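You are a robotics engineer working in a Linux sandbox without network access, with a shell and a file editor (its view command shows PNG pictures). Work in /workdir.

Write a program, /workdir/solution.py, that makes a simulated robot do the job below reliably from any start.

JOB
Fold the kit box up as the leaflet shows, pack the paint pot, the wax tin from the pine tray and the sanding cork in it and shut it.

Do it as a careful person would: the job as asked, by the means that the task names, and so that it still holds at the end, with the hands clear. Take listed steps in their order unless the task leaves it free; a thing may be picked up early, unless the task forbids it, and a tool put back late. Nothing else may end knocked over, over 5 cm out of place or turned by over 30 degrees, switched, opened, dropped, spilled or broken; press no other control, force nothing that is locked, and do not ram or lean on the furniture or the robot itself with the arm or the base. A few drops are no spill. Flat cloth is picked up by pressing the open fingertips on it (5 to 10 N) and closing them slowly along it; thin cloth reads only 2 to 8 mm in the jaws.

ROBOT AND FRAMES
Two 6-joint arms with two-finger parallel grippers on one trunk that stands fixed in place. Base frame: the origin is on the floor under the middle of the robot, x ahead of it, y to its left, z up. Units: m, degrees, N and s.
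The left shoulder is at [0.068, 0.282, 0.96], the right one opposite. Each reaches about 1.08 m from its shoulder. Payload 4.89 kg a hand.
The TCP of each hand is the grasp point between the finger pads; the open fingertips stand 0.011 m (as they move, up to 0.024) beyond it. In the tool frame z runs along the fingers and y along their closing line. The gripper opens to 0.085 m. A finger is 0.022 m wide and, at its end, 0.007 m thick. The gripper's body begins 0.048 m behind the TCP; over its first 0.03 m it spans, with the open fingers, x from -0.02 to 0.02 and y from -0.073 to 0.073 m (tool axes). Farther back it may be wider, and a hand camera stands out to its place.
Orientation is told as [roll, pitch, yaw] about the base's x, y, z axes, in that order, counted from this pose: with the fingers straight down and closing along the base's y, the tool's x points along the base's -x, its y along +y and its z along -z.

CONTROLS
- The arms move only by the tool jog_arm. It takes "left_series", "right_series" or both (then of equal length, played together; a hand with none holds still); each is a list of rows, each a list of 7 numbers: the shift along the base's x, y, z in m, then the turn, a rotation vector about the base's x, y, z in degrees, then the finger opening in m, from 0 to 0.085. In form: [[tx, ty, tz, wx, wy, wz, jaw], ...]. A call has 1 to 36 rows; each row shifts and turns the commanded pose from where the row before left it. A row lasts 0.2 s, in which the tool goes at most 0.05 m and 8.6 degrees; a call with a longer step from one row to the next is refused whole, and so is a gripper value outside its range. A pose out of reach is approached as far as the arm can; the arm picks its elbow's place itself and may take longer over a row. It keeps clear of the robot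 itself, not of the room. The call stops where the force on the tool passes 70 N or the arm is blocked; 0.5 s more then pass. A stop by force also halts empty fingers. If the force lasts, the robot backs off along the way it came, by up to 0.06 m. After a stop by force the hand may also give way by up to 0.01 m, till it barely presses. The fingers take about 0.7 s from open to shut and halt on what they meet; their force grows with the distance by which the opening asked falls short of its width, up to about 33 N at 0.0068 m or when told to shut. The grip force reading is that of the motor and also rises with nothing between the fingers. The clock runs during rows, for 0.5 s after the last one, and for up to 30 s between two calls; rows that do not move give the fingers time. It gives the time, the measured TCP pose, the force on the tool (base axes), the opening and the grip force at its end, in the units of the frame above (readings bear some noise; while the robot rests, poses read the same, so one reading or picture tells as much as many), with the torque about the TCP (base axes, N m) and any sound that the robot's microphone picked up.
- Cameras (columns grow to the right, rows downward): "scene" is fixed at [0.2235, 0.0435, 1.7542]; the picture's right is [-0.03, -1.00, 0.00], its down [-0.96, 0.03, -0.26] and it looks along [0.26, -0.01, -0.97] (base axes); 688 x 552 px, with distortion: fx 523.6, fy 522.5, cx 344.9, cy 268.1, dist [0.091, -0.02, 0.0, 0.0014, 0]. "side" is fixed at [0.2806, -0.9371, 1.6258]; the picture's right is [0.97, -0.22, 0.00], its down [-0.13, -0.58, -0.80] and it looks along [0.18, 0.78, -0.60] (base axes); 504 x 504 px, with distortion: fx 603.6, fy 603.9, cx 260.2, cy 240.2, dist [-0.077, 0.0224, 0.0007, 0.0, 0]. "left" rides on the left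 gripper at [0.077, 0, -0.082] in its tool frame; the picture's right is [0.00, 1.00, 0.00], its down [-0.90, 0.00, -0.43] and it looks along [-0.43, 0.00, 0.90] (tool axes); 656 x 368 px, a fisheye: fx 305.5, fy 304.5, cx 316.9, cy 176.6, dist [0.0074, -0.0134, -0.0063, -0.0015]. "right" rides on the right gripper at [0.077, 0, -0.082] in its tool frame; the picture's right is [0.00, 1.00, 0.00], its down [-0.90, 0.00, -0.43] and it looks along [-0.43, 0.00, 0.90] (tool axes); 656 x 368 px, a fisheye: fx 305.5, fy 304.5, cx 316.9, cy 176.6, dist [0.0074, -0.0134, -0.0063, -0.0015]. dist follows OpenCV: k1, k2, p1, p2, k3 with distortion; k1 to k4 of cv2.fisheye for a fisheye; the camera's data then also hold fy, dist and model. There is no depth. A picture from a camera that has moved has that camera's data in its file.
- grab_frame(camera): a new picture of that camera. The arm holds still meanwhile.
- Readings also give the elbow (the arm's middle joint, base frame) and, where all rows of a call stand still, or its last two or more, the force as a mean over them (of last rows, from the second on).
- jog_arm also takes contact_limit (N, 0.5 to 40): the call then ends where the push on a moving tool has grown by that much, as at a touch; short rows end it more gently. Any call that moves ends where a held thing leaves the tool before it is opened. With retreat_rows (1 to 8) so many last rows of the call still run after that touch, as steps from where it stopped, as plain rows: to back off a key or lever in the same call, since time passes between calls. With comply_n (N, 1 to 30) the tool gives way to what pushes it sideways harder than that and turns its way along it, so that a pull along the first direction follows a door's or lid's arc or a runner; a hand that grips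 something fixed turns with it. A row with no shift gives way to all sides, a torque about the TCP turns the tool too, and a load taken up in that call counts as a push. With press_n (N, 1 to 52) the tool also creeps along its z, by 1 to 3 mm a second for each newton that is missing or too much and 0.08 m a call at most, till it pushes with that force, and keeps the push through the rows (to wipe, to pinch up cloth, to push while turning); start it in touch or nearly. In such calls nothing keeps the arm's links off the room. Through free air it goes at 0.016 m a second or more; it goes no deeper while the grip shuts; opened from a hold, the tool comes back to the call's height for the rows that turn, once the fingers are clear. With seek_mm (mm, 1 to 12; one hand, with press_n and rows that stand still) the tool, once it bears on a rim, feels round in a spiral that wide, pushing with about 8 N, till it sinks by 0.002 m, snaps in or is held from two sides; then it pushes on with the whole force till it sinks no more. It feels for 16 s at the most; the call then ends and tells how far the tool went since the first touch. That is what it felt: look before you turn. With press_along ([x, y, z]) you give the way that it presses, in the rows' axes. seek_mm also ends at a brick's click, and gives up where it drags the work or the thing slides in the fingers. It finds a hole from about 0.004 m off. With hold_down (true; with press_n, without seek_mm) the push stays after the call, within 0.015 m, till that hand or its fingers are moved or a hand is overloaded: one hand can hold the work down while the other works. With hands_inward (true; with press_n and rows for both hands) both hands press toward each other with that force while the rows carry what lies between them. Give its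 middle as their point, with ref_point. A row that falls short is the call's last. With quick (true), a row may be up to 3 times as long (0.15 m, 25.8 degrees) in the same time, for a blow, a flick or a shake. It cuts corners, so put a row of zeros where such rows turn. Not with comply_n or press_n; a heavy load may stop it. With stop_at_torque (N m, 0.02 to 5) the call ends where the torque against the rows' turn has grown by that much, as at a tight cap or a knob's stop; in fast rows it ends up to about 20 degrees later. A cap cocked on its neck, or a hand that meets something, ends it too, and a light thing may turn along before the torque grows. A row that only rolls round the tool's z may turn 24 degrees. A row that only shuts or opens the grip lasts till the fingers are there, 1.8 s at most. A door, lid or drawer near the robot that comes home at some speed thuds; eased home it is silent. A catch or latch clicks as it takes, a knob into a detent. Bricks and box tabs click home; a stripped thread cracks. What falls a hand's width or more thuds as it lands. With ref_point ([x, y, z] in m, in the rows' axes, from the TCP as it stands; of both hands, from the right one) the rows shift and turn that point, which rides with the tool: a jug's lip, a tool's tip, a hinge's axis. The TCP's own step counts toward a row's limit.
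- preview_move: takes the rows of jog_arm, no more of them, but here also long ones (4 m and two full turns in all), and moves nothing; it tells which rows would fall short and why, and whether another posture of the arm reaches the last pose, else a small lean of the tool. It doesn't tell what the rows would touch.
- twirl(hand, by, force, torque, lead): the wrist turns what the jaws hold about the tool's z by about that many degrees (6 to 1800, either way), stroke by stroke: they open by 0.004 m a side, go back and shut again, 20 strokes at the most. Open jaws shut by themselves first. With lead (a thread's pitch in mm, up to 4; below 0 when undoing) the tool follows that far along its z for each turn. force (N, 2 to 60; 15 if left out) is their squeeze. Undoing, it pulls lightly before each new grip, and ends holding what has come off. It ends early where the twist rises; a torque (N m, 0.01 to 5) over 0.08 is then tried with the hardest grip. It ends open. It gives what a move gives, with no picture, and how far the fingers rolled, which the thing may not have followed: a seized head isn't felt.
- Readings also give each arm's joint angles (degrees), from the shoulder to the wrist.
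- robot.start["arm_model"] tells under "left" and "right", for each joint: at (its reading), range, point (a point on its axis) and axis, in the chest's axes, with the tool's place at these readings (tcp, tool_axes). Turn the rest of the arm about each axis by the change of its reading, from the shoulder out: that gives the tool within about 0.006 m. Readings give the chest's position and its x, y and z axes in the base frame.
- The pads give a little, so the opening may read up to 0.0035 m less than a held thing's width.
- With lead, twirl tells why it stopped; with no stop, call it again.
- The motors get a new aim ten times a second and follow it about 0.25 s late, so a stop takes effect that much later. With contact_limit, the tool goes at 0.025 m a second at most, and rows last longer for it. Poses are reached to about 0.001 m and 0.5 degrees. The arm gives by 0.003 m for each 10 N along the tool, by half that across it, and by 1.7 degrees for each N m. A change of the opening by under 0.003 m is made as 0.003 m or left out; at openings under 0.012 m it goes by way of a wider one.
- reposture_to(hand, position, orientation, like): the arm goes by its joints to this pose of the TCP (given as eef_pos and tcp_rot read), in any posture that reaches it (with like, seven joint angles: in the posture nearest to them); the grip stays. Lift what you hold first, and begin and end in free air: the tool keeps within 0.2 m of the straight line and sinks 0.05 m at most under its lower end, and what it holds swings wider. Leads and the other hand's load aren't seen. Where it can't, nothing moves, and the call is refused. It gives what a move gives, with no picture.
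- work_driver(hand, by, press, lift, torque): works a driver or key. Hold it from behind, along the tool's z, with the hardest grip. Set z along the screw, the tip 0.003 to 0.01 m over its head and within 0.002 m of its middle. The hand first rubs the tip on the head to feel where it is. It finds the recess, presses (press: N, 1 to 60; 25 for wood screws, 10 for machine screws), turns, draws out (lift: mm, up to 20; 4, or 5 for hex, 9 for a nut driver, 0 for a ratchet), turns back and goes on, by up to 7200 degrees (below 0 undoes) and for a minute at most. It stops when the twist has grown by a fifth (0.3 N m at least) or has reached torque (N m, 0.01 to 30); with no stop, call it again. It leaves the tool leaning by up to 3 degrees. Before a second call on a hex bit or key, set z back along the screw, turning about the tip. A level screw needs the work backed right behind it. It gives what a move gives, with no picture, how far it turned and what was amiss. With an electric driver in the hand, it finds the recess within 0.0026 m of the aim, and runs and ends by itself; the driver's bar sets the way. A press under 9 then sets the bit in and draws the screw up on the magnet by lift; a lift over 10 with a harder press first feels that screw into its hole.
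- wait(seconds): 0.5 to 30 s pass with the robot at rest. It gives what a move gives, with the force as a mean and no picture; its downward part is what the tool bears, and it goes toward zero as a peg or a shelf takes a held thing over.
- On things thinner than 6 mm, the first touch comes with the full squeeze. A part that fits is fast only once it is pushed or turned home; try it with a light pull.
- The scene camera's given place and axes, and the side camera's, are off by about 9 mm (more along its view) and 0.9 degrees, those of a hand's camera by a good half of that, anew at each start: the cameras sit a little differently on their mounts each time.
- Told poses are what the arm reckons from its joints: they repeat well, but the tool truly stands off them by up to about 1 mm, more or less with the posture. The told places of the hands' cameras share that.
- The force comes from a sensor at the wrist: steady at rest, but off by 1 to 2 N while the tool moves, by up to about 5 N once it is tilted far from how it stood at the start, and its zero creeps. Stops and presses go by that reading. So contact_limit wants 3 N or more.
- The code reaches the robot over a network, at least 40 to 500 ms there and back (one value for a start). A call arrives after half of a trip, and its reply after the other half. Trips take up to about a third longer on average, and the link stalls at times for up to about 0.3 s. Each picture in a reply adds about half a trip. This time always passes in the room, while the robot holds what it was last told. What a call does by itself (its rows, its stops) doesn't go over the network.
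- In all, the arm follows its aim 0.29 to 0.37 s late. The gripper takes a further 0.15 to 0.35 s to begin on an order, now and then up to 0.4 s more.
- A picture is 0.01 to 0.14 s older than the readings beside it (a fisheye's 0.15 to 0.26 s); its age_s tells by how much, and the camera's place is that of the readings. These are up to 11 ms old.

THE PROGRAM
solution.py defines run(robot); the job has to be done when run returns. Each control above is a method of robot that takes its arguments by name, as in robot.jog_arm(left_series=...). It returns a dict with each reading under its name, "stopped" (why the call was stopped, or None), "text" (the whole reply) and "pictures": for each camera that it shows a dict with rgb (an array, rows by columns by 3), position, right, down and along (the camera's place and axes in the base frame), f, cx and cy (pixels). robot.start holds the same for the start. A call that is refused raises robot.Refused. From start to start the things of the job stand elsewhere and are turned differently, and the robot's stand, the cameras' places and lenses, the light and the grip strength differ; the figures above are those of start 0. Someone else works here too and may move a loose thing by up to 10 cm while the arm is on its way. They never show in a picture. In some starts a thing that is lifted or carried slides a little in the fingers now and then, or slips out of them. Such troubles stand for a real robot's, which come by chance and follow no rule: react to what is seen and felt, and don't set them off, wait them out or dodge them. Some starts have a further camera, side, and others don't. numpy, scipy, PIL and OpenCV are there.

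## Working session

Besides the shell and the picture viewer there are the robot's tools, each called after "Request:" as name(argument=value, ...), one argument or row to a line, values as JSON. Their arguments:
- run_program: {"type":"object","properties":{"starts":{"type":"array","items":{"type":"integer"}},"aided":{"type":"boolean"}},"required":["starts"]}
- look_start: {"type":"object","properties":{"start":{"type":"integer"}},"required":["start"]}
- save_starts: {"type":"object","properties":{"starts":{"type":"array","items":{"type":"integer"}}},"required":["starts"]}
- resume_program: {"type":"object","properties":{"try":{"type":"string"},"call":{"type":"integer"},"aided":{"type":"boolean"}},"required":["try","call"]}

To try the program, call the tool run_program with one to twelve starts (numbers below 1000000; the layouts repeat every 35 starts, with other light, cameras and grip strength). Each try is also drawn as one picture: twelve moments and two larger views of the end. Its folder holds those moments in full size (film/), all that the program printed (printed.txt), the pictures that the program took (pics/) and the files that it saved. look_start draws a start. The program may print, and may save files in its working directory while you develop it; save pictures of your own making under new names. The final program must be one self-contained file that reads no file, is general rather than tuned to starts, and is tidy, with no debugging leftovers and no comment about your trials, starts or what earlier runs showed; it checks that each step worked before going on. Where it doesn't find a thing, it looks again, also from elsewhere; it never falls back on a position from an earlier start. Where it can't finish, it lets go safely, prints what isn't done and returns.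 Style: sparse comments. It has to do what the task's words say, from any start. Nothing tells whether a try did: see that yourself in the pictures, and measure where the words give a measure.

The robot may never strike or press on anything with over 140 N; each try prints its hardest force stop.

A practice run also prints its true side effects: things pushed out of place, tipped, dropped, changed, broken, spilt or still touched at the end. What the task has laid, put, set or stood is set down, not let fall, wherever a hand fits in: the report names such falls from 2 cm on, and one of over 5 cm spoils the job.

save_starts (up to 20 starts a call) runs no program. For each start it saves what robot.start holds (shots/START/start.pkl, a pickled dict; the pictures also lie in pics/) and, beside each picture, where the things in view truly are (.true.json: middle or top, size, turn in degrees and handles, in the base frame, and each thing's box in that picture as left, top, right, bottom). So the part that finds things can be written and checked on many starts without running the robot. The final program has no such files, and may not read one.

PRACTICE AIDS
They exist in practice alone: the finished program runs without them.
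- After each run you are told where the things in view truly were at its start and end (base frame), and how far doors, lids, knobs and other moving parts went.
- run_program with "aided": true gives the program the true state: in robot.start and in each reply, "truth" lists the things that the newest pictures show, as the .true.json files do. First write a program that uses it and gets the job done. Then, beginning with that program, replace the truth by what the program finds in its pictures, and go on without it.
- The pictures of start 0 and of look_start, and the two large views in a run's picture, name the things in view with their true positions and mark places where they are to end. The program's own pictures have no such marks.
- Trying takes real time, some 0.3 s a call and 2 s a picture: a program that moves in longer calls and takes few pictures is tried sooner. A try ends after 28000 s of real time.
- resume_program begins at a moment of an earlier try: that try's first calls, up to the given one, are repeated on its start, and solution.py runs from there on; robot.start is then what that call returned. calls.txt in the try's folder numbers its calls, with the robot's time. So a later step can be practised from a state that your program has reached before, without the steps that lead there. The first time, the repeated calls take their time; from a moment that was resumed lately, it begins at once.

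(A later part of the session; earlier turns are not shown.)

View /workdir/chk_all.png

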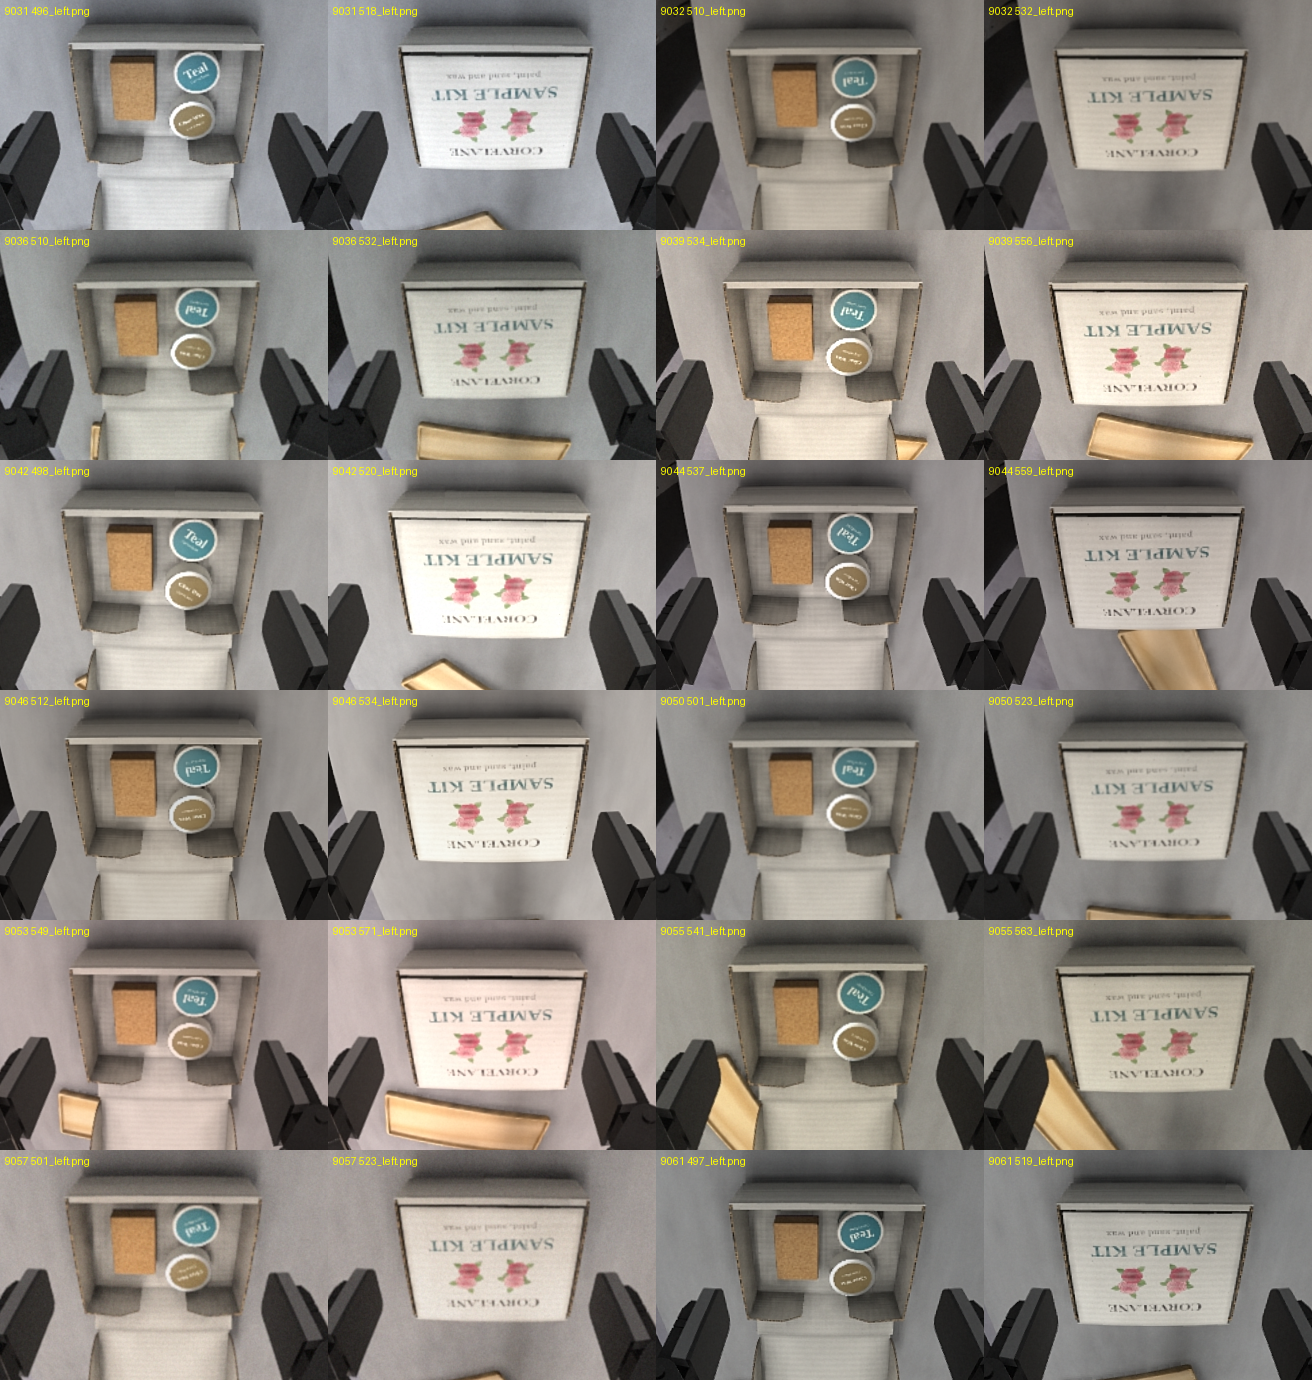

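```bash
cd /workdir && sed -n 1274,1381p solution.py; for d in runs/069_start*; do echo "$d: $(ls $d/pics | grep png | tail -24 | sed 's/.png//;s/_right/r/;s/_left/l/;s/_scene/S/;s/_side/D/' | tr '\n' ' ')"; done
```

```text
    # ------------------------------------------------------------ packing

    def floor_at(self, place):
        """The height of what a thing at this place stands on."""
        return 4 if outside(self.table.tray, place) < 15 else CARD if self.in_box(place) else 0

    def in_box(self, place):
        return outside(PANELS['floor'].outline, self.box.local(V(*place, 0))[:2]) < -10

    def spot_item(self, item, view, near, around):
        _, place, _ = item.find(view, near, self.box.origin[2] + self.floor_at(near), around)
        return item.find(view, place, self.box.origin[2] + self.floor_at(place), 10)

    def search_item(self, item):
        """Looks for a thing where it was last seen, then over the tray, the box and the table."""
        tray = self.table.tray
        along = heading(max(tray[1] - tray[0], tray[2] - tray[1], key=np.linalg.norm))
        stations = [(self.places.get(item, tray.mean(0)), wrap(along + 90, 180)), (tray.mean(0), wrap(along, 180)),
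                    (self.box.origin[:2], 0)]
        stations += [(V(self.table.front + x, y), 0) for y in (30, -170) for x in (110, 310)]
        self.arms.rise('right', 130)
        for near, yaw in stations:
            self.arms.move('right', [self.in_base(*(near + flat_turn(yaw) @ V(-10, 0)), 170, yaw)])
            view = self.view('right')
            found = {other: self.spot_item(other, view, near, 170) for other in ITEMS}
            self.places.update({other: place for other, (score, place, _) in found.items() if score > 0.5})
            if found[item][0] > 0.5:
                return found[item][1:]
        raise Trouble(f'the {item.name} was not found')

    def grasp_yaw(self, item, place, yaw):
        """The hand's turn that leaves the fingers most room."""
        if not item.rim:
            return wrap(yaw, 180)
        others = np.array([at for other, at in self.places.items() if other is not item] + [place + 500])

        def room(yaw):
            fingers = place + np.outer((1, -1), flat_turn(yaw)[:, 1]) * (item.width / 2 + 14)
            gap = np.linalg.norm(fingers[:, None] - others, axis=2).min()
            walls = -outside(PANELS['floor'].outline, self.box.local(np.c_[fingers, (0, 0)])[:, :2]).max()
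            return min(gap, 62, walls + 40 if self.in_box(place) else 62) - 0.02 * abs(yaw)

        return max(np.arange(-90, 91, 5), key=room)

    def pick(self, item, place, yaw):
        """Takes the thing, after a last look from close above. True if it is in the fingers."""
        arms, wide = self.arms, item.width + (12 if self.in_box(place) else 20)
        for _ in range(4):
            arms.move('right', [self.in_base(*place, 80, self.grasp_yaw(item, place, yaw), 85)])
            score, seen, yaw = self.spot_item(item, self.view('right'), place, 60)
            if score < 0.5:
                return False
            place, moved = seen, np.linalg.norm(seen - place)
            self.places[item] = place
            if moved < 10:
                break
        floor = self.floor_at(place)
        tip, R, _ = self.in_base(*place, floor + 9.5, self.grasp_yaw(item, place, yaw))
        arms.move('right', [(tip + (60 if self.in_box(place) else 24) * Z, R, wide)])
        if not arms.move('right', [(tip, R, wide)], 5, contact_limit=6):
            if -5 < arms.grip('right', (tip, R, item.width - 8)) - item.width < 3:
                return True
        arms.move('right', [arms.here('right', jaw=wide)] * 3)
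        return False

    def set_down(self, item):
        arms = self.arms
        arms.carrying = False
        arms.move('right', [arms.here('right', -Z * (arms.tip('right')[2] - 4))], 4, contact_limit=4)
        arms.move('right', [arms.here('right', 0.6 * Z, item.width + 7)] * 3)
        arms.move('right', [arms.here('right', 85 * Z)], 25)

    def carry(self, item):
        """Carries the thing low, over the side wall and down to its spot; on trouble it is put back."""
        arms, jaw = self.arms, item.width - 8
        start, R, _ = arms.here('right')
        low = [(start + 38 * Z, R, jaw), (V(0, -140, 50), tool(), jaw)] if start[1] < -140 else [(start + 70 * Z, R, jaw)]
        over = (item.spot + 82 * Z, tool(), jaw)
        arms.carrying = True
        try:
            arms.move('right', low + [(low[-1][0] * (1, 1, 0) + 82 * Z, tool(), jaw), over], 25)
            self.look('right')
            arms.move('right', [over, (item.spot + 36 * Z, tool(), jaw)], 15)
        except Trouble:
            arms.carrying = False
            arms.wait(1)
            if arms.opening('right') < item.width - 6:
                print(f'The {item.name} left the fingers; looking for it.')
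                self.places[item] = arms.pose('right')[0][:2]
                return
            arms.rise('right', 82)
            arms.move('right', [(start * (1, 1, 0) + 82 * Z, R, jaw), (start + 25 * Z, R, jaw)], 25)
            self.set_down(item)
            raise
        self.places[item] = arms.pose('right')[0][:2]
        self.set_down(item)

    def is_packed(self, item):
        """Whether the thing lies flat on the box's floor, clear of where the wings and the flap come down."""
        for u, yaw in ((10, 0), (-15, 40)):
            self.arms.move('right', [(V(u, 0, 140), tool(yaw=yaw), 85)])
            score, place, _ = item.find(self.look('right'), self.box.origin[:2], self.box.origin[2] + CARD, 70)
            if score > 0.45:
                self.places[item] = place
                return np.linalg.norm(self.box.local(V(*place, 0))[:2] - item.spot[:2]) < 9
        return False

    def pack(self):
runs/069_start9031: 346r 354r 366l 379l 387l 393r 409r 417r 420r 427r 434r 438r 441r 447r 455r 459r 462r 468r 475r 478S 482l 492l 496l 518l 
runs/069_start9032: 362r 370r 381l 394l 401l 407r 423r 432r 435r 441r 448r 453r 456r 462r 469r 473r 477r 483r 490r 492S 496l 506l 510l 532l 
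runs/069_start9036: 361r 369r 381l 394l 401l 408r 424r 432r 435r 441r 449r 453r 456r 462r 469r 474r 477r 483r 490r 492S 496l 506l 510l 532l 
runs/069_start9039: 384r 392r 405l 418l 425l 431r 447r 455r 459r 465r 472r 476r 479r 486r 493r 497r 500r 506r 514r 516S 520l 530l 534l 556l 
runs/069_start9042: 349r 356r 369l 381l 389l 395r 411r 419r 423r 429r 436r 440r 443r 450r 457r 461r 464r 470r 478r 480S 484l 494l 498l 520l 
runs/069_start9044: 389r 397r 409l 421l 428l 434r 450r 459r 462r 468r 475r 479r 483r 489r 496r 500r 503r 510r 517r 519S 523l 533l 537l 559l 
runs/069_start9046: 364r 372r 384l 397l 405l 411r 426r 434r 437r 443r 451r 455r 458r 464r 472r 476r 479r 485r 492r 494S 498l 508l 512l 534l 
runs/069_start9050: 350r 358r 371l 384l 392l 398r 414r 422r 425r 432r 439r 443r 446r 452r 460r 464r 467r 473r 480r 483S 487l 497l 501l 523l 
runs/069_start9053: 399r 407r 419l 432l 439l 445r 462r 470r 474r 480r 487r 491r 494r 501r 508r 512r 515r 521r 529r 531S 535l 545l 549l 571l 
runs/069_start9055: 394r 401r 414l 425l 433l 439r 455r 463r 466r 473r 480r 484r 487r 493r 501r 505r 508r 514r 521r 523S 527l 537l 541l 563l 
runs/069_start9057: 353r 360r 372l 383l 391l 397r 414r 422r 425r 432r 439r 443r 446r 453r 460r 464r 467r 474r 481r 483S 487l 497l 501l 523l 
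runs/069_start9061: 349r 356r 369l 380l 388l 394r 410r 418r 421r 428r 435r 439r 442r 449r 456r 460r 463r 469r 477r 479S 483l 493l 497l 519l 
```

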